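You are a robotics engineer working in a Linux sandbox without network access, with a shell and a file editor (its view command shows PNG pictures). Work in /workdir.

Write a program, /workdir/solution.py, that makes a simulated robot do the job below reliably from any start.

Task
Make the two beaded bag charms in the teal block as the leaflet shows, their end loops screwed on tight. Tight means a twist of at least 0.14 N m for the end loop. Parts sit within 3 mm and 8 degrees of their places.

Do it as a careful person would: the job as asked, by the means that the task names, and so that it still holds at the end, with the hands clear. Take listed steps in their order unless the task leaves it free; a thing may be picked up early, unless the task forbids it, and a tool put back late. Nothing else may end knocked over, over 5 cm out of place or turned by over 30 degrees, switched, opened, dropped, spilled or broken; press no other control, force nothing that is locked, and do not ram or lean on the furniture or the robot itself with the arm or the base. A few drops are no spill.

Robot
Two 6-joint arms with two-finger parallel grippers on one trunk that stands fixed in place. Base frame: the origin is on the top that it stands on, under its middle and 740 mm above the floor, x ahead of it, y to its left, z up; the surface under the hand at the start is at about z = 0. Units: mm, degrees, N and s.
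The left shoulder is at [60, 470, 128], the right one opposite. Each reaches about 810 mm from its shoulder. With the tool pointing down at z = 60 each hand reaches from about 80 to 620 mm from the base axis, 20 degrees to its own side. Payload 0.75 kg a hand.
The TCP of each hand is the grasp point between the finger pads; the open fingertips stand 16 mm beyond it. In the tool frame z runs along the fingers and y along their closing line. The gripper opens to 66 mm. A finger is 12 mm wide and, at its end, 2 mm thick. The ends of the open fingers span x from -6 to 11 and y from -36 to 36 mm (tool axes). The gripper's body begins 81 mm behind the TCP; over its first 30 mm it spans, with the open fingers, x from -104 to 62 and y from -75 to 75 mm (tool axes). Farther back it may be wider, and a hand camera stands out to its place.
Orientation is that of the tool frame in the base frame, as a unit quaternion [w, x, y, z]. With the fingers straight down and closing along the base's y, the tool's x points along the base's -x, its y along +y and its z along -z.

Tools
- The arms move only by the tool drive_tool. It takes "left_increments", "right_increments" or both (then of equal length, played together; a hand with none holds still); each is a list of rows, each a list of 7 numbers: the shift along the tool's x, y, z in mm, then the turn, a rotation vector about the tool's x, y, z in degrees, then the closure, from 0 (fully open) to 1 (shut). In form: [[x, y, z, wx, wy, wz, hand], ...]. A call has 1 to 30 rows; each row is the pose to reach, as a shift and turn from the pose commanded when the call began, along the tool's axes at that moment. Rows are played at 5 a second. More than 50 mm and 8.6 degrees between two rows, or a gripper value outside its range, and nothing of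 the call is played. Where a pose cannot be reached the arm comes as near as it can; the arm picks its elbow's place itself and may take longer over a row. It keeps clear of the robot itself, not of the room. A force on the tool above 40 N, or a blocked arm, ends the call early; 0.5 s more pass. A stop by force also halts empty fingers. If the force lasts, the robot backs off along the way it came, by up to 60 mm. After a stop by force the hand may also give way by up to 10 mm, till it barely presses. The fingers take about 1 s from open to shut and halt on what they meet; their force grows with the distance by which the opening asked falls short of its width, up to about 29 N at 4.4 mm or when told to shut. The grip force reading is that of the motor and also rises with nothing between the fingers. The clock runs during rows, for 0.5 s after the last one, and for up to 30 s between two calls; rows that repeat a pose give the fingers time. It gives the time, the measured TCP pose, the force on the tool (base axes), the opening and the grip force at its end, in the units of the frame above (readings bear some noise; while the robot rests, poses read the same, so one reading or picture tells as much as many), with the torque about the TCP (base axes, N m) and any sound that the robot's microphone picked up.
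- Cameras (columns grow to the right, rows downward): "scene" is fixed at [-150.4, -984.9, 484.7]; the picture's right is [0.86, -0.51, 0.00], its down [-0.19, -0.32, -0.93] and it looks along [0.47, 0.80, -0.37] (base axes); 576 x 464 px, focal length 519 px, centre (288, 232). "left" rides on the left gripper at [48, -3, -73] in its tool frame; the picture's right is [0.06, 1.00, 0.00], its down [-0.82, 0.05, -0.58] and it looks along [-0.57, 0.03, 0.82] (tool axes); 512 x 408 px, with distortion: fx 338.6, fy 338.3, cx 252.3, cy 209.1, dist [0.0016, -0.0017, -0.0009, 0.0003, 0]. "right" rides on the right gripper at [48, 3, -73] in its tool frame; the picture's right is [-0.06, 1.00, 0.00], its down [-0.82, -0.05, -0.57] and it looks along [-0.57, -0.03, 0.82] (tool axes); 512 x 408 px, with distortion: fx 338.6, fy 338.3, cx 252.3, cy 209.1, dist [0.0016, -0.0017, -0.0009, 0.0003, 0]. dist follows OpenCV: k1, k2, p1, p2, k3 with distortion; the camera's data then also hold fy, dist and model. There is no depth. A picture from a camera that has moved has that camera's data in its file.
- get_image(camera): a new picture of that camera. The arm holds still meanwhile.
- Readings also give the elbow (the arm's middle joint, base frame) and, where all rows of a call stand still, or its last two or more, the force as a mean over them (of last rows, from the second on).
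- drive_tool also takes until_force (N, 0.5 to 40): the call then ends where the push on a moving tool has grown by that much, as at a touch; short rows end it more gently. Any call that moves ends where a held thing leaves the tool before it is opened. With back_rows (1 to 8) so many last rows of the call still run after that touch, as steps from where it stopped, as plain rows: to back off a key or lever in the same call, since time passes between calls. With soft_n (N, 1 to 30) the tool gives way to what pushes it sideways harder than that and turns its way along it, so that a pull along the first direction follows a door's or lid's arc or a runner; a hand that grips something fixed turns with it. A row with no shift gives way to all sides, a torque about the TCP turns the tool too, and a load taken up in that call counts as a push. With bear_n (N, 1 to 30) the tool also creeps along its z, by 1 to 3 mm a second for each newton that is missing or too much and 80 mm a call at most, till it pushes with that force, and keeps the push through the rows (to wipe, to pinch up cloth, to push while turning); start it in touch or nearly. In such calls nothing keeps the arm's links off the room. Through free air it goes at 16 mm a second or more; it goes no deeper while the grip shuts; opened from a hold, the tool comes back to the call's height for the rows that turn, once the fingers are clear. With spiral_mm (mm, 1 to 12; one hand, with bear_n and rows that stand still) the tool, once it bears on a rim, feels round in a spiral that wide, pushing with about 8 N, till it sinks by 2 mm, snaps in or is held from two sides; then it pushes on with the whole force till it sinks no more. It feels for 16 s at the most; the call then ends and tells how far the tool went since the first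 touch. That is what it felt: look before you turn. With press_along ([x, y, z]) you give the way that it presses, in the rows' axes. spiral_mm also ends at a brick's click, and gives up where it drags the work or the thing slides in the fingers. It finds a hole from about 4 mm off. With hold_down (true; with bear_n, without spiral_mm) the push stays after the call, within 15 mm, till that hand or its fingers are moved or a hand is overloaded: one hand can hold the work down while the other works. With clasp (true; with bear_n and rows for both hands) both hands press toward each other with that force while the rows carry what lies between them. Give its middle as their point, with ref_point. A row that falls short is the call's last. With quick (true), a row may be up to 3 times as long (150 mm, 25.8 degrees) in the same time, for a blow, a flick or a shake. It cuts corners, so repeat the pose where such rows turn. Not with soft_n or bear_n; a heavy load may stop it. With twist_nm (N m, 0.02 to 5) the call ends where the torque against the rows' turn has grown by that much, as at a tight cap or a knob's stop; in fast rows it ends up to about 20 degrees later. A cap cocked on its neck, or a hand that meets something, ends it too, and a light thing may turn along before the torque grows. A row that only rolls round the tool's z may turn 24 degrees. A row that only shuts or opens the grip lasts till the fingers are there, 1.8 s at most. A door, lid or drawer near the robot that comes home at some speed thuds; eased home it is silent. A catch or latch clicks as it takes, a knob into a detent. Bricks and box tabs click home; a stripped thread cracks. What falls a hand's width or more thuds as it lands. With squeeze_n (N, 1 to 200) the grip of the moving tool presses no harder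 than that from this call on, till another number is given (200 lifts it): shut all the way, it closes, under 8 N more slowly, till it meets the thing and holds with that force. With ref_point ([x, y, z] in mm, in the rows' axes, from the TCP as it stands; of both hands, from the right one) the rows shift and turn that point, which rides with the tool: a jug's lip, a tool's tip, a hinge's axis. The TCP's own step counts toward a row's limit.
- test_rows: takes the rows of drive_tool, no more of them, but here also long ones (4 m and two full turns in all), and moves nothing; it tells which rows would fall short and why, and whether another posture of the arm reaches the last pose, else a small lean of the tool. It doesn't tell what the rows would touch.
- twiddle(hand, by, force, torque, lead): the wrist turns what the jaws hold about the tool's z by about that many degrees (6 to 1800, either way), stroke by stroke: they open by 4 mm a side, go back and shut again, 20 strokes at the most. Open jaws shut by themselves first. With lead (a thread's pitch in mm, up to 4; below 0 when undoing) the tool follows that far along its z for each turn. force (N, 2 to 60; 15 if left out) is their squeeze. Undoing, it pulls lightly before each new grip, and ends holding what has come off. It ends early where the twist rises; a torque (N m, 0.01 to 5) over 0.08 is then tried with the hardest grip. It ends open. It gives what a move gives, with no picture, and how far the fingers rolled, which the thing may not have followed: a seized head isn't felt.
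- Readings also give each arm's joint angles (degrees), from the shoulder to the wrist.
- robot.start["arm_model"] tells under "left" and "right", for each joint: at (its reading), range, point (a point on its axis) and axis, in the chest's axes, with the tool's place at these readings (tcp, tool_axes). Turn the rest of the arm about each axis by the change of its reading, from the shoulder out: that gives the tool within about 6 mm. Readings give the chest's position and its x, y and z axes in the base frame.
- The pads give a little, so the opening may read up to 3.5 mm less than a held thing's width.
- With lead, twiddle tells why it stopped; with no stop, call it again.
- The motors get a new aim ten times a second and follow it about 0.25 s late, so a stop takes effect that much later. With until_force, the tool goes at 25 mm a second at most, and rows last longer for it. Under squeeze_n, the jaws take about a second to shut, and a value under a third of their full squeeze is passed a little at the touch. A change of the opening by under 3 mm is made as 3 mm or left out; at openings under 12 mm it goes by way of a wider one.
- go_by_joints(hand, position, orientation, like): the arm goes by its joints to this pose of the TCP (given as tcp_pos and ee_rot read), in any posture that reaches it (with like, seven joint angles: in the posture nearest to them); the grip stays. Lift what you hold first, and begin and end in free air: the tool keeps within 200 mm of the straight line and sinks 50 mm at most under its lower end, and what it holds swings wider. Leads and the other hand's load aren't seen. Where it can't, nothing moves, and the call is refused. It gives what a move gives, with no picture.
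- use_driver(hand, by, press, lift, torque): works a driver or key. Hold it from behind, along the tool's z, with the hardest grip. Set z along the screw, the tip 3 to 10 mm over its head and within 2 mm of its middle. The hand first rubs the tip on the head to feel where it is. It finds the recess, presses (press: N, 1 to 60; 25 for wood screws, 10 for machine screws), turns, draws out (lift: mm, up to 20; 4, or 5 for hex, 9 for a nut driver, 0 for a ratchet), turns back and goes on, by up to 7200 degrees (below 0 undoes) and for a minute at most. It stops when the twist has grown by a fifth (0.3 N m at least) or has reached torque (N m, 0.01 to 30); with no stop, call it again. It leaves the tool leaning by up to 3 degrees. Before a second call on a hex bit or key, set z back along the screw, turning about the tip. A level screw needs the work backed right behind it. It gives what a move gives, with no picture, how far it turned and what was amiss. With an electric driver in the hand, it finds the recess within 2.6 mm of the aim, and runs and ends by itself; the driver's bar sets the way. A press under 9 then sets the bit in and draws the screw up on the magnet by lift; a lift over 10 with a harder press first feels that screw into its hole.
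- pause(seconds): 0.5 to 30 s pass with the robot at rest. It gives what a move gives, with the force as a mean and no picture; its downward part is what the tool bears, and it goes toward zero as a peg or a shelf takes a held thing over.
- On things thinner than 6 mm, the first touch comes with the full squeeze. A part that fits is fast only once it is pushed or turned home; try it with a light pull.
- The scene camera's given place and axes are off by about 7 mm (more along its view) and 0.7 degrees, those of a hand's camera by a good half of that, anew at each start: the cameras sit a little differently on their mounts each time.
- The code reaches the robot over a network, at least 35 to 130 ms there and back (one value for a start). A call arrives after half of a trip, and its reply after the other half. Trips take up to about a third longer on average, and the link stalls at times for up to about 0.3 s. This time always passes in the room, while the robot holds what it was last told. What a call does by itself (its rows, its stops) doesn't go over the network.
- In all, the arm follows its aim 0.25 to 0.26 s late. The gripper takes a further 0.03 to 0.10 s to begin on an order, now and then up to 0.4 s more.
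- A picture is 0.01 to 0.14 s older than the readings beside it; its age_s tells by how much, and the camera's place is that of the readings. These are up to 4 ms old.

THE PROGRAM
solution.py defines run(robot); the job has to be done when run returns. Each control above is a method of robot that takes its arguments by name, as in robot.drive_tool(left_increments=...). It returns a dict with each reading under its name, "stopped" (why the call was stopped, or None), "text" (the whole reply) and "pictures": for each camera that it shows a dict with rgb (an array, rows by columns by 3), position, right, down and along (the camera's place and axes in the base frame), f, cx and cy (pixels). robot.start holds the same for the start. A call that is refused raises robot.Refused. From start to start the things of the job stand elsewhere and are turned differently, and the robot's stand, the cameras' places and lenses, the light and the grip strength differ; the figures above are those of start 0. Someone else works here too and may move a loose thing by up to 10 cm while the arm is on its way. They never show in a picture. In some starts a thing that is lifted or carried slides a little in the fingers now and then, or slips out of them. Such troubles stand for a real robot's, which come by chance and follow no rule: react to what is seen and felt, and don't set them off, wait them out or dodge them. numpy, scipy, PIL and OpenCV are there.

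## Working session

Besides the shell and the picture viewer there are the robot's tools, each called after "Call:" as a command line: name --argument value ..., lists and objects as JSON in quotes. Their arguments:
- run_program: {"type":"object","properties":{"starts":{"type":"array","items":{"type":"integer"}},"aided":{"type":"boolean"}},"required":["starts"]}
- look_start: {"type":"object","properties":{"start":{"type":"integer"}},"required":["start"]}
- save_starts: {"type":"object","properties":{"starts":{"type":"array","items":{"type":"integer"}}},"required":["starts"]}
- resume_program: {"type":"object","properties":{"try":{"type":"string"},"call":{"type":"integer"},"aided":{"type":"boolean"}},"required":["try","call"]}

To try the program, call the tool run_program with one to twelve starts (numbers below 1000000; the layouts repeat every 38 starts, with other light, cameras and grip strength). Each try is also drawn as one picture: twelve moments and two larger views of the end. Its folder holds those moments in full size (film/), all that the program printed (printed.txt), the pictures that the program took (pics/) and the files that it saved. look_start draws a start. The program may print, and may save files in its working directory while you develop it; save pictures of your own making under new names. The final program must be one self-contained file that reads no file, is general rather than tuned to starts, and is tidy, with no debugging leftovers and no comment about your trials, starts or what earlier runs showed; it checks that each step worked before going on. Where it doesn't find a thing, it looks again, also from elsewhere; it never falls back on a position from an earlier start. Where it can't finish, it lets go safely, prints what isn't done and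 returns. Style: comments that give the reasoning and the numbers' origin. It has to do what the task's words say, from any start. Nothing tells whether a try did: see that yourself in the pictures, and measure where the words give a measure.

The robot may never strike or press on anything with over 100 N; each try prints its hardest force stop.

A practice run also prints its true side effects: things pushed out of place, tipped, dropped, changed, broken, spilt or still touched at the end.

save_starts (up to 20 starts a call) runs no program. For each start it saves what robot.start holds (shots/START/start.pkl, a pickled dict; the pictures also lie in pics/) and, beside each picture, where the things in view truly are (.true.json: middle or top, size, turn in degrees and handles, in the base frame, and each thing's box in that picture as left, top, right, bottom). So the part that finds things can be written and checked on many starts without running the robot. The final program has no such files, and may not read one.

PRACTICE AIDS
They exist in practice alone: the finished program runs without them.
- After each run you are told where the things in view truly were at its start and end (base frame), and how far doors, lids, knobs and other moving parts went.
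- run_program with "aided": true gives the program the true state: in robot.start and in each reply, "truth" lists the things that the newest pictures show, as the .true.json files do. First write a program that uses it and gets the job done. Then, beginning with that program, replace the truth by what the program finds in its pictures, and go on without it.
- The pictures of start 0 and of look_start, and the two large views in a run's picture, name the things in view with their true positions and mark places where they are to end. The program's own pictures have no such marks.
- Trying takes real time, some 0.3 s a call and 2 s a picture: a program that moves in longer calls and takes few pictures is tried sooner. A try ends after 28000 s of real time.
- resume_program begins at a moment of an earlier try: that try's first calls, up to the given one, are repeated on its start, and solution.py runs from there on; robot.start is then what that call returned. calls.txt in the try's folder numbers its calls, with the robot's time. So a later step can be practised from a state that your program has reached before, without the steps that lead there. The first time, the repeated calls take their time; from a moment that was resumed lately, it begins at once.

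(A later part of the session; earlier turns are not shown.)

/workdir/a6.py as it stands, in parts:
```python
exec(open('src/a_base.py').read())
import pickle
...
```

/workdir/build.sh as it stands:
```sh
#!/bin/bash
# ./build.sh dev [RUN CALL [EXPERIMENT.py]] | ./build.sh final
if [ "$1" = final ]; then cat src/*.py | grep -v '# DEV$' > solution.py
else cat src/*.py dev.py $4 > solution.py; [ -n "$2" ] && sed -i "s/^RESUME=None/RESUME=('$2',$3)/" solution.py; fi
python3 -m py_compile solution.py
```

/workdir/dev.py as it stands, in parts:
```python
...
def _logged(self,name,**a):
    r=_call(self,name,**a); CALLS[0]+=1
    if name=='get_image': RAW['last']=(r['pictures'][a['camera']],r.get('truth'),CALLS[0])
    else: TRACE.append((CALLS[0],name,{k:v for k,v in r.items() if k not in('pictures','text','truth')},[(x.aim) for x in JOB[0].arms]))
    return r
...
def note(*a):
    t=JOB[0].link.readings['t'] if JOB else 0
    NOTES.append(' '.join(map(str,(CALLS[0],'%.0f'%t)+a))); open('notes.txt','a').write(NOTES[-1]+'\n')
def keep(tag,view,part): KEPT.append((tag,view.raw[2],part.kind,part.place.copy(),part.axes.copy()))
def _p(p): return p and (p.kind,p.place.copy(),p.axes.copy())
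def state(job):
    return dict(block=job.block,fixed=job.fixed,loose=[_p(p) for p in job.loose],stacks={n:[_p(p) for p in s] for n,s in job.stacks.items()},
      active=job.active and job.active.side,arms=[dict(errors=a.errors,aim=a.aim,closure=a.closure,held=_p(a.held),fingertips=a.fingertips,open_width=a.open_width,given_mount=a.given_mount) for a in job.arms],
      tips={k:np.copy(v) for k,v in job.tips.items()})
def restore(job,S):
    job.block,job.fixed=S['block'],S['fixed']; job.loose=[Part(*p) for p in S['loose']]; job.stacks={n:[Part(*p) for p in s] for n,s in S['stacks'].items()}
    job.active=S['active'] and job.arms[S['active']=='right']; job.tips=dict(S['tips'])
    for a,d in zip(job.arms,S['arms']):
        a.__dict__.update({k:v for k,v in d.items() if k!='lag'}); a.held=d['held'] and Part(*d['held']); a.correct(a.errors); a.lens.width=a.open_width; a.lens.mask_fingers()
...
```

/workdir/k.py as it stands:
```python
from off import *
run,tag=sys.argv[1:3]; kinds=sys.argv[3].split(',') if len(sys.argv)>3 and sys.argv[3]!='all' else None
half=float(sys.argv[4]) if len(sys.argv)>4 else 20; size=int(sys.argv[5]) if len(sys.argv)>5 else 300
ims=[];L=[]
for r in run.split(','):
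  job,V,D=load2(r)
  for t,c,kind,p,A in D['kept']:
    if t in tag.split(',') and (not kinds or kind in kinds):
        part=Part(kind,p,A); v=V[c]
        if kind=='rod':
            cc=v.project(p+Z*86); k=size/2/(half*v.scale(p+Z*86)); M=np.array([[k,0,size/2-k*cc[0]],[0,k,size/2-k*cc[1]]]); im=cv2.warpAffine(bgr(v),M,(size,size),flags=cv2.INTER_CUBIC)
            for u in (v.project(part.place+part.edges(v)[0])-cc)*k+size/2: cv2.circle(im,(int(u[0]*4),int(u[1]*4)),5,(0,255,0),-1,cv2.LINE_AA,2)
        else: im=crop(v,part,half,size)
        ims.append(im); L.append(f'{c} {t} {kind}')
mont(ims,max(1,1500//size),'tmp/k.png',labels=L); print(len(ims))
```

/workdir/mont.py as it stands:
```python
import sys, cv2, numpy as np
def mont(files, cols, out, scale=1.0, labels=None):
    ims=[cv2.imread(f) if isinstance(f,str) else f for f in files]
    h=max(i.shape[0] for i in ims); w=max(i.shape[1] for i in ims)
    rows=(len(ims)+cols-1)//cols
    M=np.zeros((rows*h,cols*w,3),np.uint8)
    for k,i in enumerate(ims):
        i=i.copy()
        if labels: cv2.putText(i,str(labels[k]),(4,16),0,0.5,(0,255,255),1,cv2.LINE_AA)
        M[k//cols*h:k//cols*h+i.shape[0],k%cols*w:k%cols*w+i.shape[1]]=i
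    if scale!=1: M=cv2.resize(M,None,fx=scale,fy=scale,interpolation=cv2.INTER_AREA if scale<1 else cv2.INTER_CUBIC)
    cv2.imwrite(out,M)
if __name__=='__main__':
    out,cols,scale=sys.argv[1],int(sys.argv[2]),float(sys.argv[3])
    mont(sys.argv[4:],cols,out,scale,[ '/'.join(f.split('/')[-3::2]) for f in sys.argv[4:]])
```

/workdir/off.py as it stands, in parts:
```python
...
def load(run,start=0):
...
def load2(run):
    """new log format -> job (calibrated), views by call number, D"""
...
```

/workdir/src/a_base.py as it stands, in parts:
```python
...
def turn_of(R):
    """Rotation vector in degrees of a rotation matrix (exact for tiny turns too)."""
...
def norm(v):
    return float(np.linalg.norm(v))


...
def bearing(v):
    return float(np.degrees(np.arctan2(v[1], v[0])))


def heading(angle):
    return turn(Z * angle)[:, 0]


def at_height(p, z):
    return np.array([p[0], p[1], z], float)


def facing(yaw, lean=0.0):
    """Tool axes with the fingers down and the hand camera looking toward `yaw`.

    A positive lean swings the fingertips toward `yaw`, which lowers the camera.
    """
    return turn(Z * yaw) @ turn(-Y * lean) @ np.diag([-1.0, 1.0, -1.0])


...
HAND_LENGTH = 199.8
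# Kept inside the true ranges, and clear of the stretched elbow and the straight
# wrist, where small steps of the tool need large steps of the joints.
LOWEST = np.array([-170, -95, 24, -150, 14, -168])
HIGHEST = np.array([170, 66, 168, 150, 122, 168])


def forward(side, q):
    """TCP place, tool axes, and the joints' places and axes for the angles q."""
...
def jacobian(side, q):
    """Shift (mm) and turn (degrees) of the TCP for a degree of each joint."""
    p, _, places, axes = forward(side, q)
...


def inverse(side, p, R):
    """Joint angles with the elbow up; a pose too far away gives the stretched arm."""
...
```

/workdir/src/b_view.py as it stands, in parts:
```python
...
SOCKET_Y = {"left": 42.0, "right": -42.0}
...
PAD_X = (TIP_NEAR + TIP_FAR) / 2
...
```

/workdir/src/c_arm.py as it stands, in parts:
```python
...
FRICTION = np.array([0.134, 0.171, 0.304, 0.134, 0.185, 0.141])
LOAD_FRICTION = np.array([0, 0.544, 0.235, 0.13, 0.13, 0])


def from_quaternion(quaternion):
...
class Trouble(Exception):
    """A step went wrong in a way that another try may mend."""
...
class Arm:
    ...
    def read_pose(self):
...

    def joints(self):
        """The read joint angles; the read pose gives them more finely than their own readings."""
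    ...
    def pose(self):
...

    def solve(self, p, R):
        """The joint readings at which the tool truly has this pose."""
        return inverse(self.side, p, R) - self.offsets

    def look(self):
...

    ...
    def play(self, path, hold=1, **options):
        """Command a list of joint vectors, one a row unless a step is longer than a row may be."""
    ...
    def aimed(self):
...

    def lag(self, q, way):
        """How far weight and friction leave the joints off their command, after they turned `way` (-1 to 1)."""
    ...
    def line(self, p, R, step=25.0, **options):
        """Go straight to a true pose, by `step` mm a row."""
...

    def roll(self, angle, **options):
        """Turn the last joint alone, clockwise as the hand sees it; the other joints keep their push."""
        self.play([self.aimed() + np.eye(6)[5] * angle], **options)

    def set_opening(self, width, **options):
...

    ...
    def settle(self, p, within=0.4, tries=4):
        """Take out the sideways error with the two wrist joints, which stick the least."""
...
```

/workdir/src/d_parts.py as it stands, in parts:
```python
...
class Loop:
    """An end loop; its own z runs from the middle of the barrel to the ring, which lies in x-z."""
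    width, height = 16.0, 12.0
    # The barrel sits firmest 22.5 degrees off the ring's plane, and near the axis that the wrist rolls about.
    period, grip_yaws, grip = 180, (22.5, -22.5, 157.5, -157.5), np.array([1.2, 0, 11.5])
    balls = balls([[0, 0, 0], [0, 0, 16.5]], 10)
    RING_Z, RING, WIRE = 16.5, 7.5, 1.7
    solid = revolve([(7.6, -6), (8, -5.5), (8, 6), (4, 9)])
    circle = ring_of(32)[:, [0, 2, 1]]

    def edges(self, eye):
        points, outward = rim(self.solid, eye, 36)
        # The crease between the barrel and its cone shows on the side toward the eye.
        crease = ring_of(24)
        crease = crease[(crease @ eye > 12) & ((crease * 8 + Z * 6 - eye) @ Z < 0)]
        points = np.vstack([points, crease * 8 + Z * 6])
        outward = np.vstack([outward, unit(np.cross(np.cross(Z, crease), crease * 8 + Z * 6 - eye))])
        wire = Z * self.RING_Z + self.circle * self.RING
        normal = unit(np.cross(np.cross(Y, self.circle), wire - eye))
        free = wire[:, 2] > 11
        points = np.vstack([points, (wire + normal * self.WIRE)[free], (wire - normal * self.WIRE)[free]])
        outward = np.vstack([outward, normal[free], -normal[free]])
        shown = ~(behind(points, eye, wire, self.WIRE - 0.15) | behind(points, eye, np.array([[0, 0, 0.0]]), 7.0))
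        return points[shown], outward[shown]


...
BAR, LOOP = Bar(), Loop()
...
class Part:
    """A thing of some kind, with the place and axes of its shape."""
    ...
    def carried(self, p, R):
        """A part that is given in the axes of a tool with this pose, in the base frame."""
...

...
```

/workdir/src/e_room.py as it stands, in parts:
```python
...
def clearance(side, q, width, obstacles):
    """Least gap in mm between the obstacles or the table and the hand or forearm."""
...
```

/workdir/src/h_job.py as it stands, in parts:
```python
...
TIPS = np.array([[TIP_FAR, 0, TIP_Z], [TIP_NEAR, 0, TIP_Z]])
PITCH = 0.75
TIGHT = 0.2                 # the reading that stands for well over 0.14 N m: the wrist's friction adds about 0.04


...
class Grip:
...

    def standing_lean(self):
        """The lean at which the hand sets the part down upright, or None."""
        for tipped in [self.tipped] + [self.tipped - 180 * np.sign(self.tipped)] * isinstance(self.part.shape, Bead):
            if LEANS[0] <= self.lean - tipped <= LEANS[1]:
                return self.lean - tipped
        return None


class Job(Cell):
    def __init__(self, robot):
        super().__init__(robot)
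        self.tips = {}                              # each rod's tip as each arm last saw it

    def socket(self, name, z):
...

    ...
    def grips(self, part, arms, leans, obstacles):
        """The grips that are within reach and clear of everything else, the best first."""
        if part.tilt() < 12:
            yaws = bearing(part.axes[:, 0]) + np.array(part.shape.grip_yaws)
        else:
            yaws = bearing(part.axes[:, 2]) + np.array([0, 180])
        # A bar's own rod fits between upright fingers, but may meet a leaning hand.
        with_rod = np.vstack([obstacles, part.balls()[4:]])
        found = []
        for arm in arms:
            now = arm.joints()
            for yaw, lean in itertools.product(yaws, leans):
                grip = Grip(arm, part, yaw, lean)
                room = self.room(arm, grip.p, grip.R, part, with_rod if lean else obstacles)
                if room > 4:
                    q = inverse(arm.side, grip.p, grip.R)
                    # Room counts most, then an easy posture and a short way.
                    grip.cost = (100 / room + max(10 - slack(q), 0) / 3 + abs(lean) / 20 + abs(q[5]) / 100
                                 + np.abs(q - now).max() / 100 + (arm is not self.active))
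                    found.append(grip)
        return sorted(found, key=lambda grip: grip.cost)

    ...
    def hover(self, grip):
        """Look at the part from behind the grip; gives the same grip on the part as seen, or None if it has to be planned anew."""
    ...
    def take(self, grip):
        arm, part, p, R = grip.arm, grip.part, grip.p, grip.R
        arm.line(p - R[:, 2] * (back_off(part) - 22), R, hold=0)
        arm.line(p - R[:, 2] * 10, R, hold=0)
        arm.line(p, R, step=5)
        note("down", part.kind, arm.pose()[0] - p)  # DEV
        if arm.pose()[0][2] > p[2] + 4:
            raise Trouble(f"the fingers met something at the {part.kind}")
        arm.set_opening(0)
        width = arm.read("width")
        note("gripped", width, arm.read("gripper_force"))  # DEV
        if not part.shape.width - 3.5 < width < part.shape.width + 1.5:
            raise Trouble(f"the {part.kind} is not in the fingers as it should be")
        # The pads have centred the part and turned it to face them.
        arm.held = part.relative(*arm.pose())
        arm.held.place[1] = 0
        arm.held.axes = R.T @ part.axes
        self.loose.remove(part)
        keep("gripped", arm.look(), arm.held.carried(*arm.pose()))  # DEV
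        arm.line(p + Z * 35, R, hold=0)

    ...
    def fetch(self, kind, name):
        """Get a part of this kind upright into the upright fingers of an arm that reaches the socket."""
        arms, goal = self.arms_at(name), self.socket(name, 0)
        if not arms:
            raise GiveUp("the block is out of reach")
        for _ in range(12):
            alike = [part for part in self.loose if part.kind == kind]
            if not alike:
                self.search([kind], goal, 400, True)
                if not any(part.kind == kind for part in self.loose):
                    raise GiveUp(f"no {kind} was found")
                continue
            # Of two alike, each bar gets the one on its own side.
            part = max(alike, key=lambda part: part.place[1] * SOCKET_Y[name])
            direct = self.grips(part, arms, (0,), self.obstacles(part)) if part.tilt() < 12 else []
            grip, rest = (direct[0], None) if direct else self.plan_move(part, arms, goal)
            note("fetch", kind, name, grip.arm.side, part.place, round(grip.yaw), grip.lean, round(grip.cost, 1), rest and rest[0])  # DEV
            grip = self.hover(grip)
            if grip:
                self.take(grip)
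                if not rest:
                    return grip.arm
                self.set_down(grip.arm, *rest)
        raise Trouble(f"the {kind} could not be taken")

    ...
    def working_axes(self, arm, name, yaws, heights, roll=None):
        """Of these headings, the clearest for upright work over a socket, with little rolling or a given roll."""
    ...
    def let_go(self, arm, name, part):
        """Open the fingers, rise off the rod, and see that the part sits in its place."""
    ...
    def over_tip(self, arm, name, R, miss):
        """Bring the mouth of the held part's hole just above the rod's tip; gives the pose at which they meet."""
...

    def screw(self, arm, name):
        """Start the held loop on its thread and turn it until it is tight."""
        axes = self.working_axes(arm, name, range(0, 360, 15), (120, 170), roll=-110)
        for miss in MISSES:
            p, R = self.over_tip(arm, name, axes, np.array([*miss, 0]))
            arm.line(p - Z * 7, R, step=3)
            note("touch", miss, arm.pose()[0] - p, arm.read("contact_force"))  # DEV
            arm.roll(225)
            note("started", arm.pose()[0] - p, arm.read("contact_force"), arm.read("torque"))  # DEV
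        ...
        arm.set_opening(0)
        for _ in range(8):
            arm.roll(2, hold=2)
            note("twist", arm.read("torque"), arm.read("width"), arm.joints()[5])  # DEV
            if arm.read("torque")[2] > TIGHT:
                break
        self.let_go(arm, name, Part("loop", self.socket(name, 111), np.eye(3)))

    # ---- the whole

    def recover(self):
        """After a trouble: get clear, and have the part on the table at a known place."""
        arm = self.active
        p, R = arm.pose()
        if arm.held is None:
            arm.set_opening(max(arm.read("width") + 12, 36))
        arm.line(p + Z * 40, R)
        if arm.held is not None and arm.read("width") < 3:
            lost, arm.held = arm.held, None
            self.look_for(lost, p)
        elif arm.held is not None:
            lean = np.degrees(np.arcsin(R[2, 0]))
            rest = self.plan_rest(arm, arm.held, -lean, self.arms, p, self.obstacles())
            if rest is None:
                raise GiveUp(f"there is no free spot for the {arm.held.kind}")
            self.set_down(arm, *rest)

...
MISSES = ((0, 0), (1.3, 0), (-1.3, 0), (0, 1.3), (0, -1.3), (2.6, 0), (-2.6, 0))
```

```bash
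cd /workdir; for f in t1.py t2.py t3.py t4.py; do echo "== $f"; cat $f | head -40 | cut -c1-220; done; ls shots/3 shots/3/pics; python3 -c "
import json,glob
for f in glob.glob('shots/3/pics/*true.json'): print(f,[ (t['name'],t.get('centre')) for t in json.load(open(f))])"; ls tmp/*.pkl
```

```text
== t1.py
from off import *
job,V,D=load2('021_start0')
for c,n,r,aim in D['trace']:
    if c in (528,529,549,548): print(c,n,{k:v for k,v in r.items() if not k.startswith(('left','chest'))})
    if 529<c<542: print(c,r['right_tcp_pos'],r['right_torque'],r['right_contact_force'],r['right_width'],r.get('sound'))
for c in (516,542): print([ (t['name'],t['centre'],t['yaw'],t['tilt']) for t in V[c].truth if t['centre'][2]>50 and t['centre'][1]>-80])
== t2.py
from off import *
job,V,D=load2('017_start0')
class B2(Bead):
    def __init__(s,profile,hole):
        Bead.__init__(s,profile); s.HOLE=hole; s.top=profile[-1][0]
    def edges(self,eye):
        p,o=rim(self.solid,eye,48)
        hole=ring_of(16); up=Z*np.sign(eye[2])*self.height/2
        a=np.radians(bearing(eye)+np.linspace(-70,70,10)); arc=np.column_stack([np.cos(a),np.sin(a),0*a])
        return np.vstack([p,hole*self.HOLE+up,arc*self.top+up]),np.vstack([o,-hole,arc])
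MK={'round':(('red','blue'),lambda s:B2([(s[5],0),(s[0],3),(s[1],5.5),(s[2],7.5),(s[3],9)],s[4]),[10.4,9.3,7.9,6.6,3.5,10.8]),
'flat':(('gold','black'),lambda s:B2([(s[4],0),(s[0],2),(s[1],3.5),(s[2],4.5)],s[3]),[10.,9.4,8.5,3.5,10.2]),
'long':(('white','yellow'),lambda s:B2([(s[4],0),(s[0],4),(s[1],7.5),(s[2],10)],s[3]),[8.2,7.7,6.8,3.4,8.4]),
'facet':(('pink','green'),lambda s:B2([(s[0],0),(s[0],s[1]),(s[2],7.5)],s[3]),[10.7,3.3,6.6,3.5])}
ims=[]
for name,(kinds,mk,s0) in MK.items():
    K=[(t,V[c],Part(k,p,np.eye(3) if t=='hover' else A)) for t,c,k,p,A in D['kept'] if k in kinds and t in('held','hover','gripped')]
    s=np.array(s0,float); x=np.zeros((len(K),3))
    for it,reach in enumerate((4,3,2,2,2)):
        sh=mk(s); M=[]
        for (t,v,P),d in zip(K,x):
            Q=Part(P.kind,P.place+d,P.axes); Q.shape=sh; pts,out=Q.edges(v); px=v.project(Q.place+pts); n=unit(v.project(Q.place+pts+.2*out)-px)
            off=np.arange(-reach-1.5,reach+1.6,.5); col=v.profiles(px,n,off); st=np.linalg.norm(col[:,4:]-col[:,:-4],axis=2)/(col[:,2:-2].mean(2)+40)
            shf,strength=peak(st*np.exp(-.25*(off[2:-2]/reach)**2),off[2:-2]); good=v.shows(px,2)&(strength>.06); M.append((px+shf[:,None]*n,n,good))
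        def res(z):
            sh=mk(z[:len(s)]); r=[(z[:len(s)]-s0)/3]
            for (t,v,P),d,(e,n,g) in zip(K,z[len(s):].reshape(-1,3),M):
                Q=Part(P.kind,P.place+d,P.axes); Q.shape=sh; pts,out=Q.edges(v)
                r+= [(np.sum((v.project(Q.place+pts)-e)*n,1)*g)/.4,d/[3,3,{'hover':.1,'gripped':.2,'held':3}[t]]]
            return np.concatenate(r)
        f=least_squares(res,np.r_[s,x.ravel()],loss='soft_l1',diff_step=None,x_scale=1,max_nfev=8,jac='3-point'); s=f.x[:len(s)]; x=f.x[len(s):].reshape(-1,3)
    print(name,s,np.median(np.abs(f.fun))*.4)
    for (t,v,P),d in zip(K,x):
        Q=Part(P.kind,P.place+d,P.axes); Q.shape=mk(s)
        print('  ',t,v.call,P.kind,d,Q.relative(*v.tool).place if t!='hover' else Q.place)
        if t=='held' and len([i for i in ims if i[1]==name])<3: ims.append((crop(v,Q,15,300),name))
mont([i[0] for i in ims],5,'tmp/k.png')
== t3.py
from off import *
K=[]
for run in ('017_start0','017_start2'):
    job,V,D=load2(run); K+=[(t,V[c],Part(k,p,A)) for t,c,k,p,A in D['kept'] if k=='bar' and t in('held','hover','gripped')]
class B2(Bar):
    def __init__(s,z): s.h,s.top,s.tw,s.w=z     # wall top, face top (from bottom), face half width, half width
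    def edges(s,eye):
        P=[];O=[]
        def seg(a,b,out):
            d=b-a; n=unit(np.cross(d,a-eye)); n=n*np.sign(n@out)
            for t in np.linspace(.12,.88,6): P.append(a+t*d); O.append(n)
        for n in (X,Y,-X,-Y):
            t=np.cross(Z,n); front=eye@n>s.w+15
            if front:
                seg(n*s.w-t*s.w-Z*9,n*s.w+t*s.w-Z*9,n-Z); seg(n*s.w-t*s.w+Z*(s.h-9),n*s.w+t*s.w+Z*(s.h-9),n+Z)
                for k in(1,-1): seg(n*s.w+k*t*s.w-Z*9,n*s.w+k*t*s.w+Z*(s.h-9),n+k*t)
            seg(n*s.tw-t*s.tw+Z*(s.top-9),n*s.tw+t*s.tw+Z*(s.top-9),n+Z)
        r,o=s.rod_edges(eye,13); return np.vstack([P,r[:24]]),np.vstack([O,o[:24]])
s0=np.array([18.9,20,9.1,10.]); s=s0.copy(); x=np.zeros((len(K),6)); mk=B2
def mp(P,d,sh):
    Q=Part(P.kind,P.place+d[:3],turn(d[3:])@P.axes); Q.shape=sh; return Q
for it,reach in enumerate((1.2,1.2,1,1,1)):
    sh=mk(s); M=[]
    for (t,v,P),d in zip(K,x):
        Q=mp(P,d,sh); pts,out=Q.edges(v); px=v.project(Q.place+pts); n=unit(v.project(Q.place+pts+.2*out)-px)
        off=np.arange(-reach-1.5,reach+1.6,.5); col=v.profiles(px,n,off); st=np.linalg.norm(col[:,4:]-col[:,:-4],axis=2)/(col[:,2:-2].mean(2)+40)
        shf,strength=peak(st*np.exp(-.25*(off[2:-2]/reach)**2),off[2:-2]); good=v.shows(px,2)&(strength>.06); M.append((px+shf[:,None]*n,n,good))
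    # alternate
    def one(i,sh,d):
        t,v,P=K[i]; e,n,g=M[i]; Q=mp(P,d,sh); pts,out=Q.edges(v)
        return np.r_[(np.sum((v.project(Q.place+pts)-e)*n,1)*g)/.4,d/([3,3,{'hover':.1,'gripped':.2,'held':3}[t]]+([.1,.1,3] if t=='hover' else [1,1,1]))]
    from scipy.sparse import lil_matrix
    lens=[len(one(i,sh,x[i])) for i in range(len(K))]; S=lil_matrix((sum(lens),4+6*len(K))); o=0
    for i,l in enumerate(lens): S[o:o+l,:4]=1; S[o:o+l,4+6*i:10+6*i]=1; o+=l
    f=least_squares(lambda z:np.concatenate([one(i,mk(z[:4]),z[4+6*i:10+6*i]) for i in range(len(K))]),np.r_[s,x.ravel()],loss='soft_l1',jac_sparsity=S,max_nfev=12); s=f.x[:4]; x=f.x[4:].reshape(-1,6)
    print(s,np.median(np.abs(f.fun))*.4)
ims=[crop(v,mp(P,d,mk(s)),20,375) for (t,v,P),d in zip(K,x)]
mont(ims[0:4]+ims[-13:-9]+ims[-4:],4,'tmp/k.png')
== t4.py
from off import *
job,V,D=load2('017_start0'); ims=[]
for t,c,k,p,A in D['kept']:
    if t=='rod':
        v=V[c]; name=min(SOCKET_Y,key=lambda n:norm(job.socket(n,24)-p)); rod=Part('rod',job.socket(name,24),np.eye(3)); tip=rod.place+Z*89
        out=[]
        for sc in (3,4,5):
            s,px=Patch(v,tip,sc).match(rod,3.5); q=v.on_level(px-v.project(rod.place)+v.project(tip),113); out+=[round(s,1),v.tool[1].T@(q-tip)]
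        rod.place=q-Z*89; m=rod.fit(v,(1.5,1.5),(.4,.4,.05,.05,.05,.05))
        print(c,*out,v.tool[1].T@(rod.place+Z*89-tip),round(m,2))
        size,half=300,10;p=rod.place
        cc=v.project(p+Z*84); k=size/2/(half*v.scale(p+Z*86)); M=np.array([[k,0,size/2-k*cc[0]],[0,k,size/2-k*cc[1]]]); im=cv2.warpAffine(bgr(v),M,(size,size),flags=cv2.INTER_CUBIC)
        for u in (v.project(rod.place+rod.edges(v)[0])-cc)*k+size/2: cv2.circle(im,(int(u[0]*4),int(u[1]*4)),5,(0,255,0),-1,cv2.LINE_AA,2)
        ims.append(im)
mont(ims,4,'tmp/k.png')
shots/3:
pics
start.pkl

shots/3/pics:
000_left.json
000_left.png
000_left.true.json
000_right.json
000_right.png
000_right.true.json
000_scene.json
000_scene.png
000_scene.true.json
tmp/LAY.pkl
tmp/V.pkl
tmp/V2.pkl
tmp/cal15.pkl
tmp/det.pklTraceback (most recent call last):
  File "<string>", line 3, in <module>
    for f in glob.glob('shots/3/pics/*true.json'): print(f,[ (t['name'],t.get('centre')) for t in json.load(open(f))])
                                                              ~^^^^^^^^
TypeError: string indices must be integers, not 'str'
```

```bash
cd /workdir; python3 - <<'E'
import re
def sub(f,a,b,n=1):
    s=open(f).read(); assert s.count(a)>=1,(f,a); open(f,'w').write(s.replace(a,b) if n==0 else s.replace(a,b,n))
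sub('src/a_base.py','''# Kept inside the true ranges, and clear of the stretched elbow and the straight
# wrist, where small steps of the tool need large steps of the joints.
LOWEST = np.array([-170, -95, 24, -150, 14, -168])
HIGHEST = np.array([170, 66, 168, 150, 122, 168])''','''# Kept inside the true ranges, and clear of the stretched elbow and the straight
# wrist, where small steps of the tool need large steps of the joints. The robot
# folds its elbow to 157 degrees at most, to keep the wrist off the upper arm.
LOWEST = np.array([-170, -95, 24, -150, 14, -168])
HIGHEST = np.array([170, 66, 152, 150, 122, 168])''')
sub('src/c_arm.py','''    def roll(self, angle, **options):
        """Turn the last joint alone, clockwise as the hand sees it; the other joints keep their push."""
        self.play([self.aimed() + np.eye(6)[5] * angle], **options)
''','''    def rest_at(self, p, R):
        """Command a pose with no allowance for friction, as the joints creep on while the hand works."""
        q = self.solve(p, R)
        self.play([q - self.lag(q, 0)], hold=0)

    def roll(self, angle, **options):
        """Turn the hand clockwise about the middle of its pads, by the wrist alone: the arm keeps its push."""
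        start = self.aimed()
        R, wrist = forward(self.side, start)[1], jacobian(self.side, start)[:2, 3:5]
        self.play([start + np.r_[0, 0, 0, np.linalg.solve(wrist, (R @ (X - heading(step)))[:2] * PAD_X), step]
                   for step in np.linspace(0, angle, int(abs(angle) / 7.5) + 2)[1:]], **options)

    def twist(self):
        """The torque on the last joint in N m: the mean of its noisy reading and of what the joint's lag implies."""
        read = self.read("torque") @ -self.read_pose()[1][:, 2]
        return (read + ROLL_STIFFNESS * (self.aimed()[5] - self.joints()[5])) / 2
''')
sub('src/c_arm.py','''LOAD_FRICTION = np.array([0, 0.544, 0.235, 0.13, 0.13, 0])
''','''LOAD_FRICTION = np.array([0, 0.544, 0.235, 0.13, 0.13, 0])
ROLL_STIFFNESS = 0.14       # N m for each degree that the last joint trails, by the torque readings
''')
sub('src/d_parts.py','''    # The barrel sits firmest 22.5 degrees off the ring's plane, and near the axis that the wrist rolls about.
    period, grip_yaws, grip = 180, (22.5, -22.5, 157.5, -157.5), np.array([1.2, 0, 11.5])''','''    # The barrel sits firmest in the fingers 22.5 degrees off the ring's plane.
    period, grip_yaws, grip = 180, (22.5, -22.5, 157.5, -157.5), np.array([PAD_X, 0, 11.5])''')
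s=open('src/h_job.py').read()
a=s.index('    def screw(self'); b=s.index('    # ---- the whole')
s=s[:a]+'''    def roll_range(self, arm, name):
        """The widest range of the last joint in which the hand turns freely over a rod."""
        q = inverse(arm.side, self.socket(name, 122), facing(0))
        angles = np.arange(-135, 136, 15)
        runs = ndimage.label([clearance(arm.side, np.r_[q[:5], angle], 36, self.fixed) > 12 for angle in angles])[0]
        return angles[runs == np.bincount(runs, runs > 0).argmax()][[0, -1]]

    def screw(self, arm, name):
        """Start the held loop on its thread, and turn it until it is tight."""
        first, last = self.roll_range(arm, name)
        axes = self.working_axes(arm, name, range(0, 360, 15), (120, 170), roll=first)
        for miss in MISSES:
            p, R = self.over_tip(arm, name, axes, np.array([*miss, 0]))
            # The rod goes 5.5 mm into the barrel before the threads meet.
            arm.line(p - Z * 7, R, step=3)
            note("touch", miss, arm.pose()[0] - p, arm.read("contact_force"))  # DEV
            if arm.pose()[0][2] < p[2] - 3:
                break
            arm.line(p + Z * 12, R, hold=0)
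        else:
            raise Trouble("the end loop did not go onto its rod")
        barrel = at_height(p + R @ arm.held.place, BARREL_Z + 1.5)
        arm.roll(max(last - arm.joints()[5], 0))
        note("started", first, last, arm.pose()[0] - p, arm.read("contact_force"), arm.twist())  # DEV
        arm.held = None
        for _ in range(STROKES):
            if self.stroke(arm, barrel, first, last) > TIGHT:
                break
        else:
            raise Trouble("the end loop does not get tight")
        self.let_go(arm, name, Part("loop", self.socket(name, BARREL_Z), np.eye(3)))

    def stroke(self, arm, barrel, first, last):
        """Take the barrel afresh and turn it as far as the wrist goes, or until it is tight; gives the most twist."""
        arm.set_opening(34)
        arm.roll(first - arm.aimed()[5], hold=0)
        R = facing(bearing(-arm.pose()[1][:, 0]))
        p = barrel - R @ LOOP.grip
        arm.line(p, R)
        arm.settle(p, within=0.8)
        note("stroke", arm.pose()[0] - p)  # DEV
        arm.set_opening(0)
        if arm.read("width") < LOOP.width - 4:
            raise Trouble("the end loop is not on its rod")
        arm.rest_at(p - Z * 2, R)           # a light push keeps the bar down in its socket
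        twists = [0.0]
        seen = []  # DEV
        # From where the loop meets the beads, the twist rises by 0.0045 N m a degree.
        while arm.aimed()[5] < last and twists[-1] < TIGHT + 0.04 and twists[-1] > max(twists) - 0.08:
            arm.roll(min(30 if twists[-1] < 0.09 else 7, last + 1 - arm.aimed()[5]))
            twists.append(arm.twist())
            seen.append("%.2f/%.1f" % (twists[-1], arm.read("width")))  # DEV
        note("twists", *seen, arm.pose()[0] - barrel + arm.pose()[1] @ LOOP.grip)  # DEV
        arm.roll(-3, hold=0)
        return max(twists)

'''+s[b:]
s=s.replace('''PITCH = 0.75
TIGHT = 0.2                 # the reading that stands for well over 0.14 N m: the wrist's friction adds about 0.04
''','''BARREL_Z = 111.0            # the middle of a tight loop's barrel
STROKES = 14                # the thread takes about four turns
TIGHT = 0.2                 # the reading that stands for well over 0.14 N m: the wrist's friction adds about 0.03
''')
s=s.replace('''        self.tips = {}                              # each rod's tip as each arm last saw it
''','''        self.failed = []                            # grips that went wrong
''')
s=s.replace('''                                 + np.abs(q - now).max() / 100 + (arm is not self.active))
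''','''                                 + np.abs(q - now).max() / 100 + (arm is not self.active)
                                 + 6 * sum(map(grip.is_like, self.failed)))
''')
s=s.replace('''    def standing_lean(self):''','''    def is_like(self, other):
        return self.arm is other.arm and norm(self.p - other.p) < 15 and norm(turn_of(self.R @ other.R.T)) < 20

    def standing_lean(self):''')
s=s.replace('''            grip = self.hover(grip)
            if grip:
                self.take(grip)
                if not rest:''','''            self.failed.append(grip)
            grip = self.hover(grip)
            if grip:
                self.take(grip)
                self.failed.pop()
                if not rest:''')
s=s.replace('''        keep("gripped", arm.look(), arm.held.carried(*arm.pose()))  # DEV
''','')
s=s.replace('''        arm.line(p + Z * 40, R)
        if arm.held is not None and''','''        on_rod = any(norm((p - self.socket(name, 0))[:2]) < 25 for name in SOCKET_Y)
        arm.line(at_height(p, max(p[2] + 40, 160 * on_rod)), R)
        if arm.held is not None and''')
open('src/h_job.py','w').write(s)
s=open('dev.py').read()
s=s.replace("""held=_p(a.held),fingertips=a.fingertips,open_width=a.open_width,given_mount=a.given_mount) for a in job.arms],
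      tips={k:np.copy(v) for k,v in job.tips.items()})""","""held=_p(a.held),fingertips=a.fingertips,open_width=a.open_width,given_mount=a.given_mount) for a in job.arms])""").replace("; job.tips=dict(S['tips'])","")
s=s.replace("if k not in('pictures','text','truth')},[(x.aim) for x in JOB[0].arms]))","if k not in('pictures','text')},[(x.aim) for x in JOB[0].arms],[_p(x.held) for x in JOB[0].arms]))\n    if 'sound' in r.get('text',''): note('SOUND',[l for l in r['text'].split('\\n') if 'sound' in l])")
open('dev.py','w').write(s)
E
grep -n "placed" runs/017_start0/notes.txt; ./build.sh dev 017_start0 469
```

```text
82:172 257 placed bar [ 0. -0.  0.] 71 0.19
93:190 279 placed bar [-0.1 -0.8  0. ] 79 0.19
108:219 309 placed red [ 0.5 -0.6  0. ] 38 0.13
119:240 335 placed green [ 0.7 -0.4  0. ] 23 0.09
130:263 360 placed gold [-0.6 -0.5  0. ] 37 0.04
141:284 382 placed black [0.6 0.5 0. ] 30 0.09
158:320 433 placed white [ 0.8 -0.3  0. ] 35 0.08
175:361 488 placed blue [0. 0. 0.] 35 0.05
196:410 542 placed black [0.  0.8 0. ] 30 0.11
207:427 563 placed gold [0. 0. 0.] 43 0.02
218:449 584 placed pink [0.4 0.7 0. ] 43 0.08
229:469 606 placed yellow [-0.5  1.   0. ] 39 0.07
```

Call:
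resume_program --try "017_start0" --call 469 --aided true

```text
start 0: the program ran to its end; ended at 1064 s after 279 calls; force stops 0; side effects: none; picture: runs/024_start0/film.png
truly, at the start (base frame, mm): charm bar middle [219.0, 107.0, 49.0], turned -88.0 degrees; round bead middle [173.0, -36.0, 9.0], turned -100.0 degrees; long bead middle [278.0, 166.0, 10.0], turned -123.0 degrees; flat bead middle [361.0, -310.0, 5.0], turned -46.0 degrees; faceted bead middle [369.0, -97.0, 8.0], turned -19.0 degrees; charm bar middle [392.0, -177.0, 49.0], turned -47.0 degrees; faceted bead middle [277.0, -346.0, 8.0], turned 76.0 degrees; flat bead middle [164.0, 125.0, 5.0], turned -96.0 degrees; round bead middle [223.0, 203.0, 9.0], turned -134.0 degrees; long bead middle [85.0, -139.0, 10.0], turned -104.0 degrees; end loop middle [340.0, -186.0, 8.0], turned -139.0 degrees; end loop middle [242.0, -265.0, 8.0], turned -22.0 degrees; leaflet middle [543.0, -41.0, 133.0], turned -95.0 degrees; bead pattern card middle [490.0, -496.0, 133.0], turned -66.0 degrees; round stone middle [270.0, 505.0, 8.0], turned -90.0 degrees
truly, at the end (base frame, mm): charm bar middle [260.0, -48.0, 63.0], turned -3.0 degrees; round bead middle [260.0, -48.0, 43.0], turned -121.0 degrees; flat bead middle [260.0, -132.0, 80.0], turned 86.0 degrees; long bead middle [260.0, -48.0, 71.0], turned -35.0 degrees; flat bead middle [260.0, -132.0, 53.0], turned -2.0 degrees; faceted bead middle [260.0, -49.0, 97.0], turned -8.0 degrees; charm bar middle [260.0, -132.0, 63.0], turned -91.0 degrees; faceted bead middle [260.0, -132.0, 41.0], turned 103.0 degrees; flat bead middle [261.0, -48.0, 85.0], turned -5.0 degrees; round bead middle [260.0, -132.0,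 67.0], turned -89.0 degrees; flat bead middle [260.0, -48.0, 56.0], turned -110.0 degrees; long bead middle [260.0, -132.0, 95.0], turned -130.0 degrees; end loop middle [259.0, -48.0, 121.0], turned 154.0 degrees; end loop middle [260.0, -133.0, 121.0], turned -89.0 degrees; round stone middle [270.0, 505.0, 8.0], turned -90.0 degrees; bead pattern card middle [490.0, -496.0, 133.0], turned -66.0 degrees
done 748
troubles: []
```

```bash
cd /workdir; cat runs/024_start0/notes.txt | cut -c1-260 | sed "s/np.float64//g"
```

```text
469 606 == PUT loop left
469 606 fetch loop left right [ 350.1 -195.4    8. ] 312 0 6.0 [368.1  -2.   21. ]
472 612 again loop [ 349.7 -194.9    7.9] [-0.4  0.5 -0.1] 90 70 0.9 0.09
475 615 down loop [0.8 1.5 0.4]
476 616 gripped 15.1 29.0
479 620   slid? [-0.6 -0.2  0.6] [-0.2 -2.5  2.3] 0.69
479 620 held loop [ 2.8  0.  12.8] [-0.2 -0.   0.1] [-0.  -0.1  1.6] 0.65
481 622 set down [ 0.2 -0.1  0. ]
483 625 fetch loop left right [365.9  -0.6   8. ] 146 -40 14.4 [142.4 -82.2  17.2]
488 635 again loop [364.7  -3.3   8. ] [-1.3 -2.7  0. ] 91 59 0.82 0.09
491 638 down loop [0.1 0.9 0. ]
492 640 gripped 14.2 29.2
497 650   slid? [-2.   0.2  3.1] [ 0.5 -0.1  0.8] 0.67
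497 650 held loop [ 3.6  0.  14.1] [-0.5  0.3  0.1] [ 0.1 -0.2  2.1] 0.66
499 652 set down [1.8 1.3 0.5]
501 655 fetch loop left right [141.5 -72.9   6. ] 196 0 6.0 None
505 662 again loop [142.8 -73.7   6. ] [ 1.3 -0.8  0. ] 0 28 0.77 0.13
508 665 down loop [ 0.1  0.8 -0.1]
509 666 gripped 14.2 29.2
513 670   slid? [ 2.4  0.2 -2.9] [-0.2  2.2 -0.2] 0.75
513 670 held loop [ 3.2  0.  11. ] [-0.3  0.1 -0.1] [0.  0.1 0.9] 0.64
513 670 rod [ 1.2 -0.2  0. ] 7.2 0.79
518 675 over [-0.2  1.3  3.7] [-0.1  0.1  4.7]
519 677 touch (0, 0) [ 0.9  1.6 -5.4] [-0.2, 0.4, 7.8]
521 686 started -135 135 [ 4.7 -0.3 -6.3] [0.7, 0.3, 5.1] 0.03811099699607986
526 698 stroke [ 0.1 -0.3 -0.5]
537 716 twists 0.02/14.2 0.03/14.2 0.03/14.2 0.07/14.2 0.03/14.2 0.01/14.2 0.04/14.2 0.02/14.5 0.03/14.5 [ 0.8  0.2 -0.7]
542 727 stroke [-0.7 -0.2 -0.2]
553 745 twists 0.01/14.2 0.04/14.2 0.04/14.2 0.04/14.2 0.02/14.2 0.06/14.2 0.05/14.2 0.06/14.2 0.06/14.5 [ 0.5  0.1 -0.3]
558 756 stroke [ 0.  -0.   0.1]
569 774 twists 0.05/14.2 0.04/14.2 0.03/14.2 0.03/14.2 0.05/14.2 0.01/14.2 0.06/14.2 0.07/14.2 0.07/14.5 [ 0.5 -0.1 -0.3]
574 786 stroke [-0.4 -0.3 -0.2]
586 804 twists 0.05/14.2 0.05/14.2 0.04/14.2 0.01/14.2 0.03/14.2 0.03/14.2 0.05/14.2 0.04/14.2 0.05/14.2 0.07/14.2 [ 0.2  0.1 -0.7]
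591 815 stroke [-0.2 -0.  -0.2]
601 828 twists 0.03/14.2 0.09/14.5 0.16/14.5 0.18/14.5 0.21/14.5 0.20/14.5 0.24/14.5 0.25/14.8 [-1.1  1.  -0.2]
605 831 placed loop [ 5.1 10.7  2. ] 13 0.26
605 831 == PUT loop right
605 831 fetch loop right right [ 244.8 -255.7    8. ] -108 0 7.3 [ 186.8 -223.3   21. ]
610 841 again loop [ 246.7 -256.4    8. ] [ 1.9 -0.7 -0. ] 90 58 0.87 0.07
613 844 down loop [0.3 0.6 0.2]
614 846 gripped 15.1 29.2
618 856   slid? [-0.   0.1  1.1] [ 0.2 -0.4 -0.8] 0.67
618 856 held loop [ 3.7  0.  11.8] [ 0.6 -0.   0.1] [-0.   0.2 -0.1] 0.68
620 858 set down [ 0.3  1.9 -0. ]
622 861 fetch loop right right [ 190.3 -223.1    8. ] 153 -40 8.9 [ 196.7 -228.6   17.2]
626 865 again loop [ 192.4 -220.9    8. ] [ 2.1  2.2 -0. ] 91 47 0.82 0.08
629 869 down loop [-1.2  0.9 -0.5]
630 870 gripped 14.5 28.3
633 876   slid? [-0.8 -0.1  0.9] [ 0.3 -1.4 -0.1] 0.83
633 876 held loop [ 5.   0.  13.4] [-0.3 -0.1  0.1] [ 0.  -0.2 -0.2] 0.83
635 878 set down [-0.   0.4  0. ]
637 880 fetch loop right right [ 190.5 -224.9    6. ] -250 0 6.1 None
641 885 again loop [ 190.4 -226.1    6. ] [-0.1 -1.3  0. ] 0 36 0.79 0.08
644 889 down loop [0.4 0.4 0.6]
645 890 gripped 14.2 29.4
649 895   slid? [-0.2  0.   0.4] [-0.5  1.4  0.2] 0.65
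649 895 held loop [ 3.6  0.  10.9] [ 0.1 -0.1 -0.1] [-0.1  0.2 -0.1] 0.66
649 895 rod [0.9 0.1 0. ] 9.5 0.74
653 899 over [-0.5  1.5  4.8] [-0.2 -0.3  5. ]
654 900 touch (0, 0) [ 0.3  1.8 -5.3] [0.0, -0.1, 9.7]
656 908 started -135 135 [ 3.3 -3.2 -5.6] [0.5, 2.6, 9.2] 0.034801450494992475
662 921 stroke [ 0.2  0.8 -0.7]
674 940 twists 0.01/14.2 0.07/14.2 -0.00/14.2 0.00/14.2 0.02/14.2 -0.01/14.2 0.02/14.2 0.08/14.2 0.01/14.2 0.05/14.2 [ 0.3  0.7 -1.4]
682 954 stroke [-0.1  0.1 -0.9]
693 971 twists 0.03/14.2 0.05/14.2 -0.00/14.2 0.01/14.2 0.01/14.2 -0.01/14.2 0.00/14.2 0.02/14.5 0.01/14.2 [-0.1  0.8 -1.2]
699 983 stroke [-0.1  0.5 -0.3]
710 1001 twists 0.05/14.2 0.03/14.2 0.00/14.2 0.02/14.2 0.04/14.2 0.01/14.2 0.01/14.2 0.05/14.2 0.02/14.5 [ 0.3  1.  -1. ]
716 1013 stroke [-0.3  0.6 -0.1]
725 1027 twists 0.08/14.2 0.05/14.2 0.02/14.2 0.02/14.2 0.01/14.2 -0.00/14.2 -0.01/14.2 [ 0.5  1.2 -0.5]
731 1038 stroke [0.  0.1 0.2]
742 1056 twists 0.04/15.1 0.05/15.1 -0.02/15.1 0.03/15.1 -0.00/15.1 0.05/15.1 0.08/15.1 0.04/15.1 0.24/14.5 [-0.4  1.2 -0.8]
746 1059 placed loop [ -1.  -11.3   2. ] 13 0.24
```

```bash
cd /workdir; cat > y3.py <<'E'
from off import *
job,V,D=load2(sys.argv[1]); lo,hi=int(sys.argv[2]),int(sys.argv[3]); side=sys.argv[4]; arm=job.arms[side=='right']; T=D['trace']
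for i,(c,n,r,aims,held) in enumerate(T[:-1]):
    if lo<=c<=hi:
        job.link.readings=r; aim=T[i+1][3][side=='right']; p,R=arm.pose()
        near=[(t['name'][:6],t['centre'],t['yaw'],t['tilt']) for t in r.get('truth',[]) if norm((np.array(t['centre'])-p)[:2])<25 and ('loop' in t['name'] or 'bar' in t['name'])]
        print(c,(p+R[:,0]*PAD_X).round(1),round(arm.joints()[5],1),'lag %.2f'%(inverse(side,*aim)[5]-arm.joints()[5]),'T %.2f'%(arm.read('torque')@-arm.read_pose()[1][:,2]),arm.read('width'),near)
E
python3 y3.py 024_start0 728 746 right; python3 y3.py 024_start0 590 604 right
```

```text
728 [ 263.7 -132.7  123.2] -75.5 lag -0.32 T 0.05 34.2 [('charm ', [260.0, -132.0, 63.0], -90.0, 0), ('end lo', [259.0, -131.0, 121.0], 147.0, 0)]
729 [ 263.  -132.6  122.8] -135.0 lag 0.05 T -0.02 34.2 [('charm ', [260.0, -132.0, 63.0], -90.0, 0), ('end lo', [259.0, -131.0, 121.0], 147.0, 0)]
730 [ 262.4 -133.8  124.1] -135.2 lag -0.16 T -0.04 34.2 [('charm ', [260.0, -132.0, 63.0], -90.0, 0), ('end lo', [259.0, -131.0, 121.0], 147.0, 0)]
731 [ 263.3 -134.3  124.2] -135.1 lag -0.06 T -0.03 34.2 [('charm ', [260.0, -132.0, 63.0], -90.0, 0), ('end lo', [259.0, -131.0, 121.0], 147.0, 0)]
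732 [ 263.  -134.1  124.3] -135.2 lag -0.00 T -0.00 15.1 [('charm ', [260.0, -133.0, 63.0], -90.0, 1), ('end lo', [260.0, -133.0, 121.0], 147.0, 1)]
733 [ 262.9 -134.   124.2] -135.2 lag 0.04 T 0.02 15.1 [('charm ', [260.0, -132.0, 63.0], -90.0, 1), ('end lo', [259.0, -133.0, 121.0], 147.0, 1)]
734 [ 263.6 -133.3  124.1] -105.6 lag 0.42 T 0.03 15.1 [('charm ', [261.0, -132.0, 63.0], -91.0, 1), ('end lo', [261.0, -132.0, 121.0], 117.0, 1)]
735 [ 263.2 -134.   124.1] -75.6 lag 0.47 T 0.03 15.1 [('charm ', [260.0, -132.0, 63.0], -91.0, 1), ('end lo', [260.0, -132.0, 121.0], 87.0, 1)]
736 [ 262.5 -133.4  124. ] -44.9 lag -0.25 T -0.00 15.1 [('charm ', [260.0, -132.0, 63.0], -91.0, 1), ('end lo', [260.0, -132.0, 121.0], 56.0, 1)]
737 [ 262.9 -132.5  123.8] -15.3 lag 0.15 T 0.04 15.1 [('charm ', [260.0, -132.0, 63.0], -91.0, 0), ('end lo', [261.0, -131.0, 121.0], 25.0, 0)]
738 [ 263.2 -133.   123.7] 14.8 lag 0.06 T -0.01 15.1 [('charm ', [260.0, -132.0, 63.0], -92.0, 0), ('end lo', [261.0, -132.0, 121.0], -5.0, 0)]
739 [ 263.6 -133.1  123.5] 44.5 lag 0.30 T 0.06 15.1 [('charm ', [260.0, -132.0, 63.0], -93.0, 0), ('end lo', [261.0, -133.0, 121.0], -35.0, 0)]
740 [ 263.2 -133.1  123.6] 74.2 lag 0.66 T 0.08 15.1 [('charm ', [260.0, -132.0, 63.0], -93.0, 0), ('end lo', [261.0, -133.0, 121.0], -64.0, 0)]
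741 [ 262.9 -133.2  123.2] 104.6 lag 0.19 T 0.05 15.1 [('charm ', [260.0, -132.0, 63.0], -93.0, 0), ('end lo', [260.0, -133.0, 121.0], -77.0, 0)]
742 [ 262.5 -133.1  123.2] 133.2 lag 1.65 T 0.25 14.5 [('charm ', [260.0, -132.0, 63.0], -93.0, 0), ('end lo', [260.0, -133.0, 121.0], -91.0, 0)]
743 [ 262.3 -133.1  123.2] 132.1 lag -0.31 T -0.00 14.5 [('charm ', [260.0, -132.0, 63.0], -92.0, 0), ('end lo', [260.0, -133.0, 121.0], -90.0, 0)]
744 [ 262.3 -133.2  123.2] 132.0 lag -0.14 T -0.01 28.4 [('charm ', [260.0, -132.0, 63.0], -91.0, 0), ('end lo', [260.0, -133.0, 121.0], -89.0, 0)]
745 [ 260.5 -134.5  158.1] 132.1 lag -0.22 T 0.01 28.4 [('charm ', [260.0, -132.0, 63.0], -91.0, 0), ('end lo', [260.0, -133.0, 121.0], -89.0, 0)]
590 [264.5 -47.6 123.8] -134.6 lag -0.42 T -0.00 34.2 [('charm ', [260.0, -48.0, 63.0], 0.0, 0), ('end lo', [260.0, -49.0, 121.0], -89.0, 0)]
591 [264.2 -48.7 123.8] -134.7 lag 0.06 T 0.00 34.2 [('charm ', [260.0, -48.0, 63.0], 0.0, 0), ('end lo', [260.0, -49.0, 121.0], -89.0, 0)]
592 [264.1 -49.5 124. ] -134.8 lag 0.15 T 0.01 14.2 [('charm ', [260.0, -49.0, 64.0], -1.0, 0), ('end lo', [260.0, -50.0, 121.0], -91.0, 0)]
593 [263.9 -49.1 124.2] -134.7 lag 0.10 T 0.01 14.2 [('charm ', [260.0, -48.0, 64.0], -1.0, 0), ('end lo', [260.0, -49.0, 121.0], -91.0, 0)]
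594 [264.6 -48.7 123.8] -104.8 lag 0.15 T 0.04 14.2 [('charm ', [260.0, -48.0, 63.0], -3.0, 1), ('end lo', [261.0, -49.0, 121.0], -121.0, 1)]
595 [264.9 -48.9 123.9] -75.3 lag 0.69 T 0.08 14.5 [('charm ', [260.0, -48.0, 63.0], -3.0, 1), ('end lo', [260.0, -49.0, 121.0], -151.0, 1)]
596 [264.  -49.1 123.8] -45.9 lag 1.29 T 0.14 14.5 [('charm ', [260.0, -48.0, 63.0], -3.0, 0), ('end lo', [259.0, -48.0, 121.0], -180.0, 0)]
597 [264.  -48.7 123.7] -39.1 lag 1.54 T 0.15 14.5 [('charm ', [260.0, -48.0, 63.0], -3.0, 0), ('end lo', [259.0, -48.0, 121.0], 174.0, 0)]
598 [263.7 -48.6 123.7] -32.1 lag 1.51 T 0.20 14.5 [('charm ', [260.0, -48.0, 63.0], -3.0, 0), ('end lo', [259.0, -48.0, 121.0], 168.0, 0)]
599 [263.5 -48.4 123.8] -24.9 lag 1.34 T 0.21 14.5 [('charm ', [260.0, -48.0, 63.0], -3.0, 0), ('end lo', [259.0, -47.0, 121.0], 162.0, 0)]
600 [263.2 -47.9 123.7] -18.3 lag 1.69 T 0.24 14.5 [('charm ', [260.0, -48.0, 63.0], -3.0, 1), ('end lo', [259.0, -47.0, 121.0], 157.0, 1)]
601 [263.  -47.9 123.8] -11.3 lag 1.71 T 0.26 14.8 [('charm ', [260.0, -48.0, 63.0], -3.0, 1), ('end lo', [258.0, -47.0, 121.0], 153.0, 1)]
602 [263.7 -47.3 124. ] -12.2 lag -0.39 T -0.04 14.8 [('charm ', [260.0, -47.0, 63.0], -3.0, 1), ('end lo', [259.0, -46.0, 121.0], 154.0, 1)]
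603 [263.5 -47.8 124. ] -12.6 lag -0.03 T -0.02 27.8 [('charm ', [260.0, -48.0, 63.0], -3.0, 0), ('end lo', [259.0, -48.0, 121.0], 154.0, 0)]
604 [263.7 -47.5 160. ] -12.2 lag 0.06 T -0.01 27.8 [('charm ', [260.0, -48.0, 63.0], -3.0, 0), ('end lo', [259.0, -48.0, 121.0], 154.0, 0)]
```

```bash
cd /workdir; python3 k.py 024_start0 placed,held loop 35 370
```

```text
8
```

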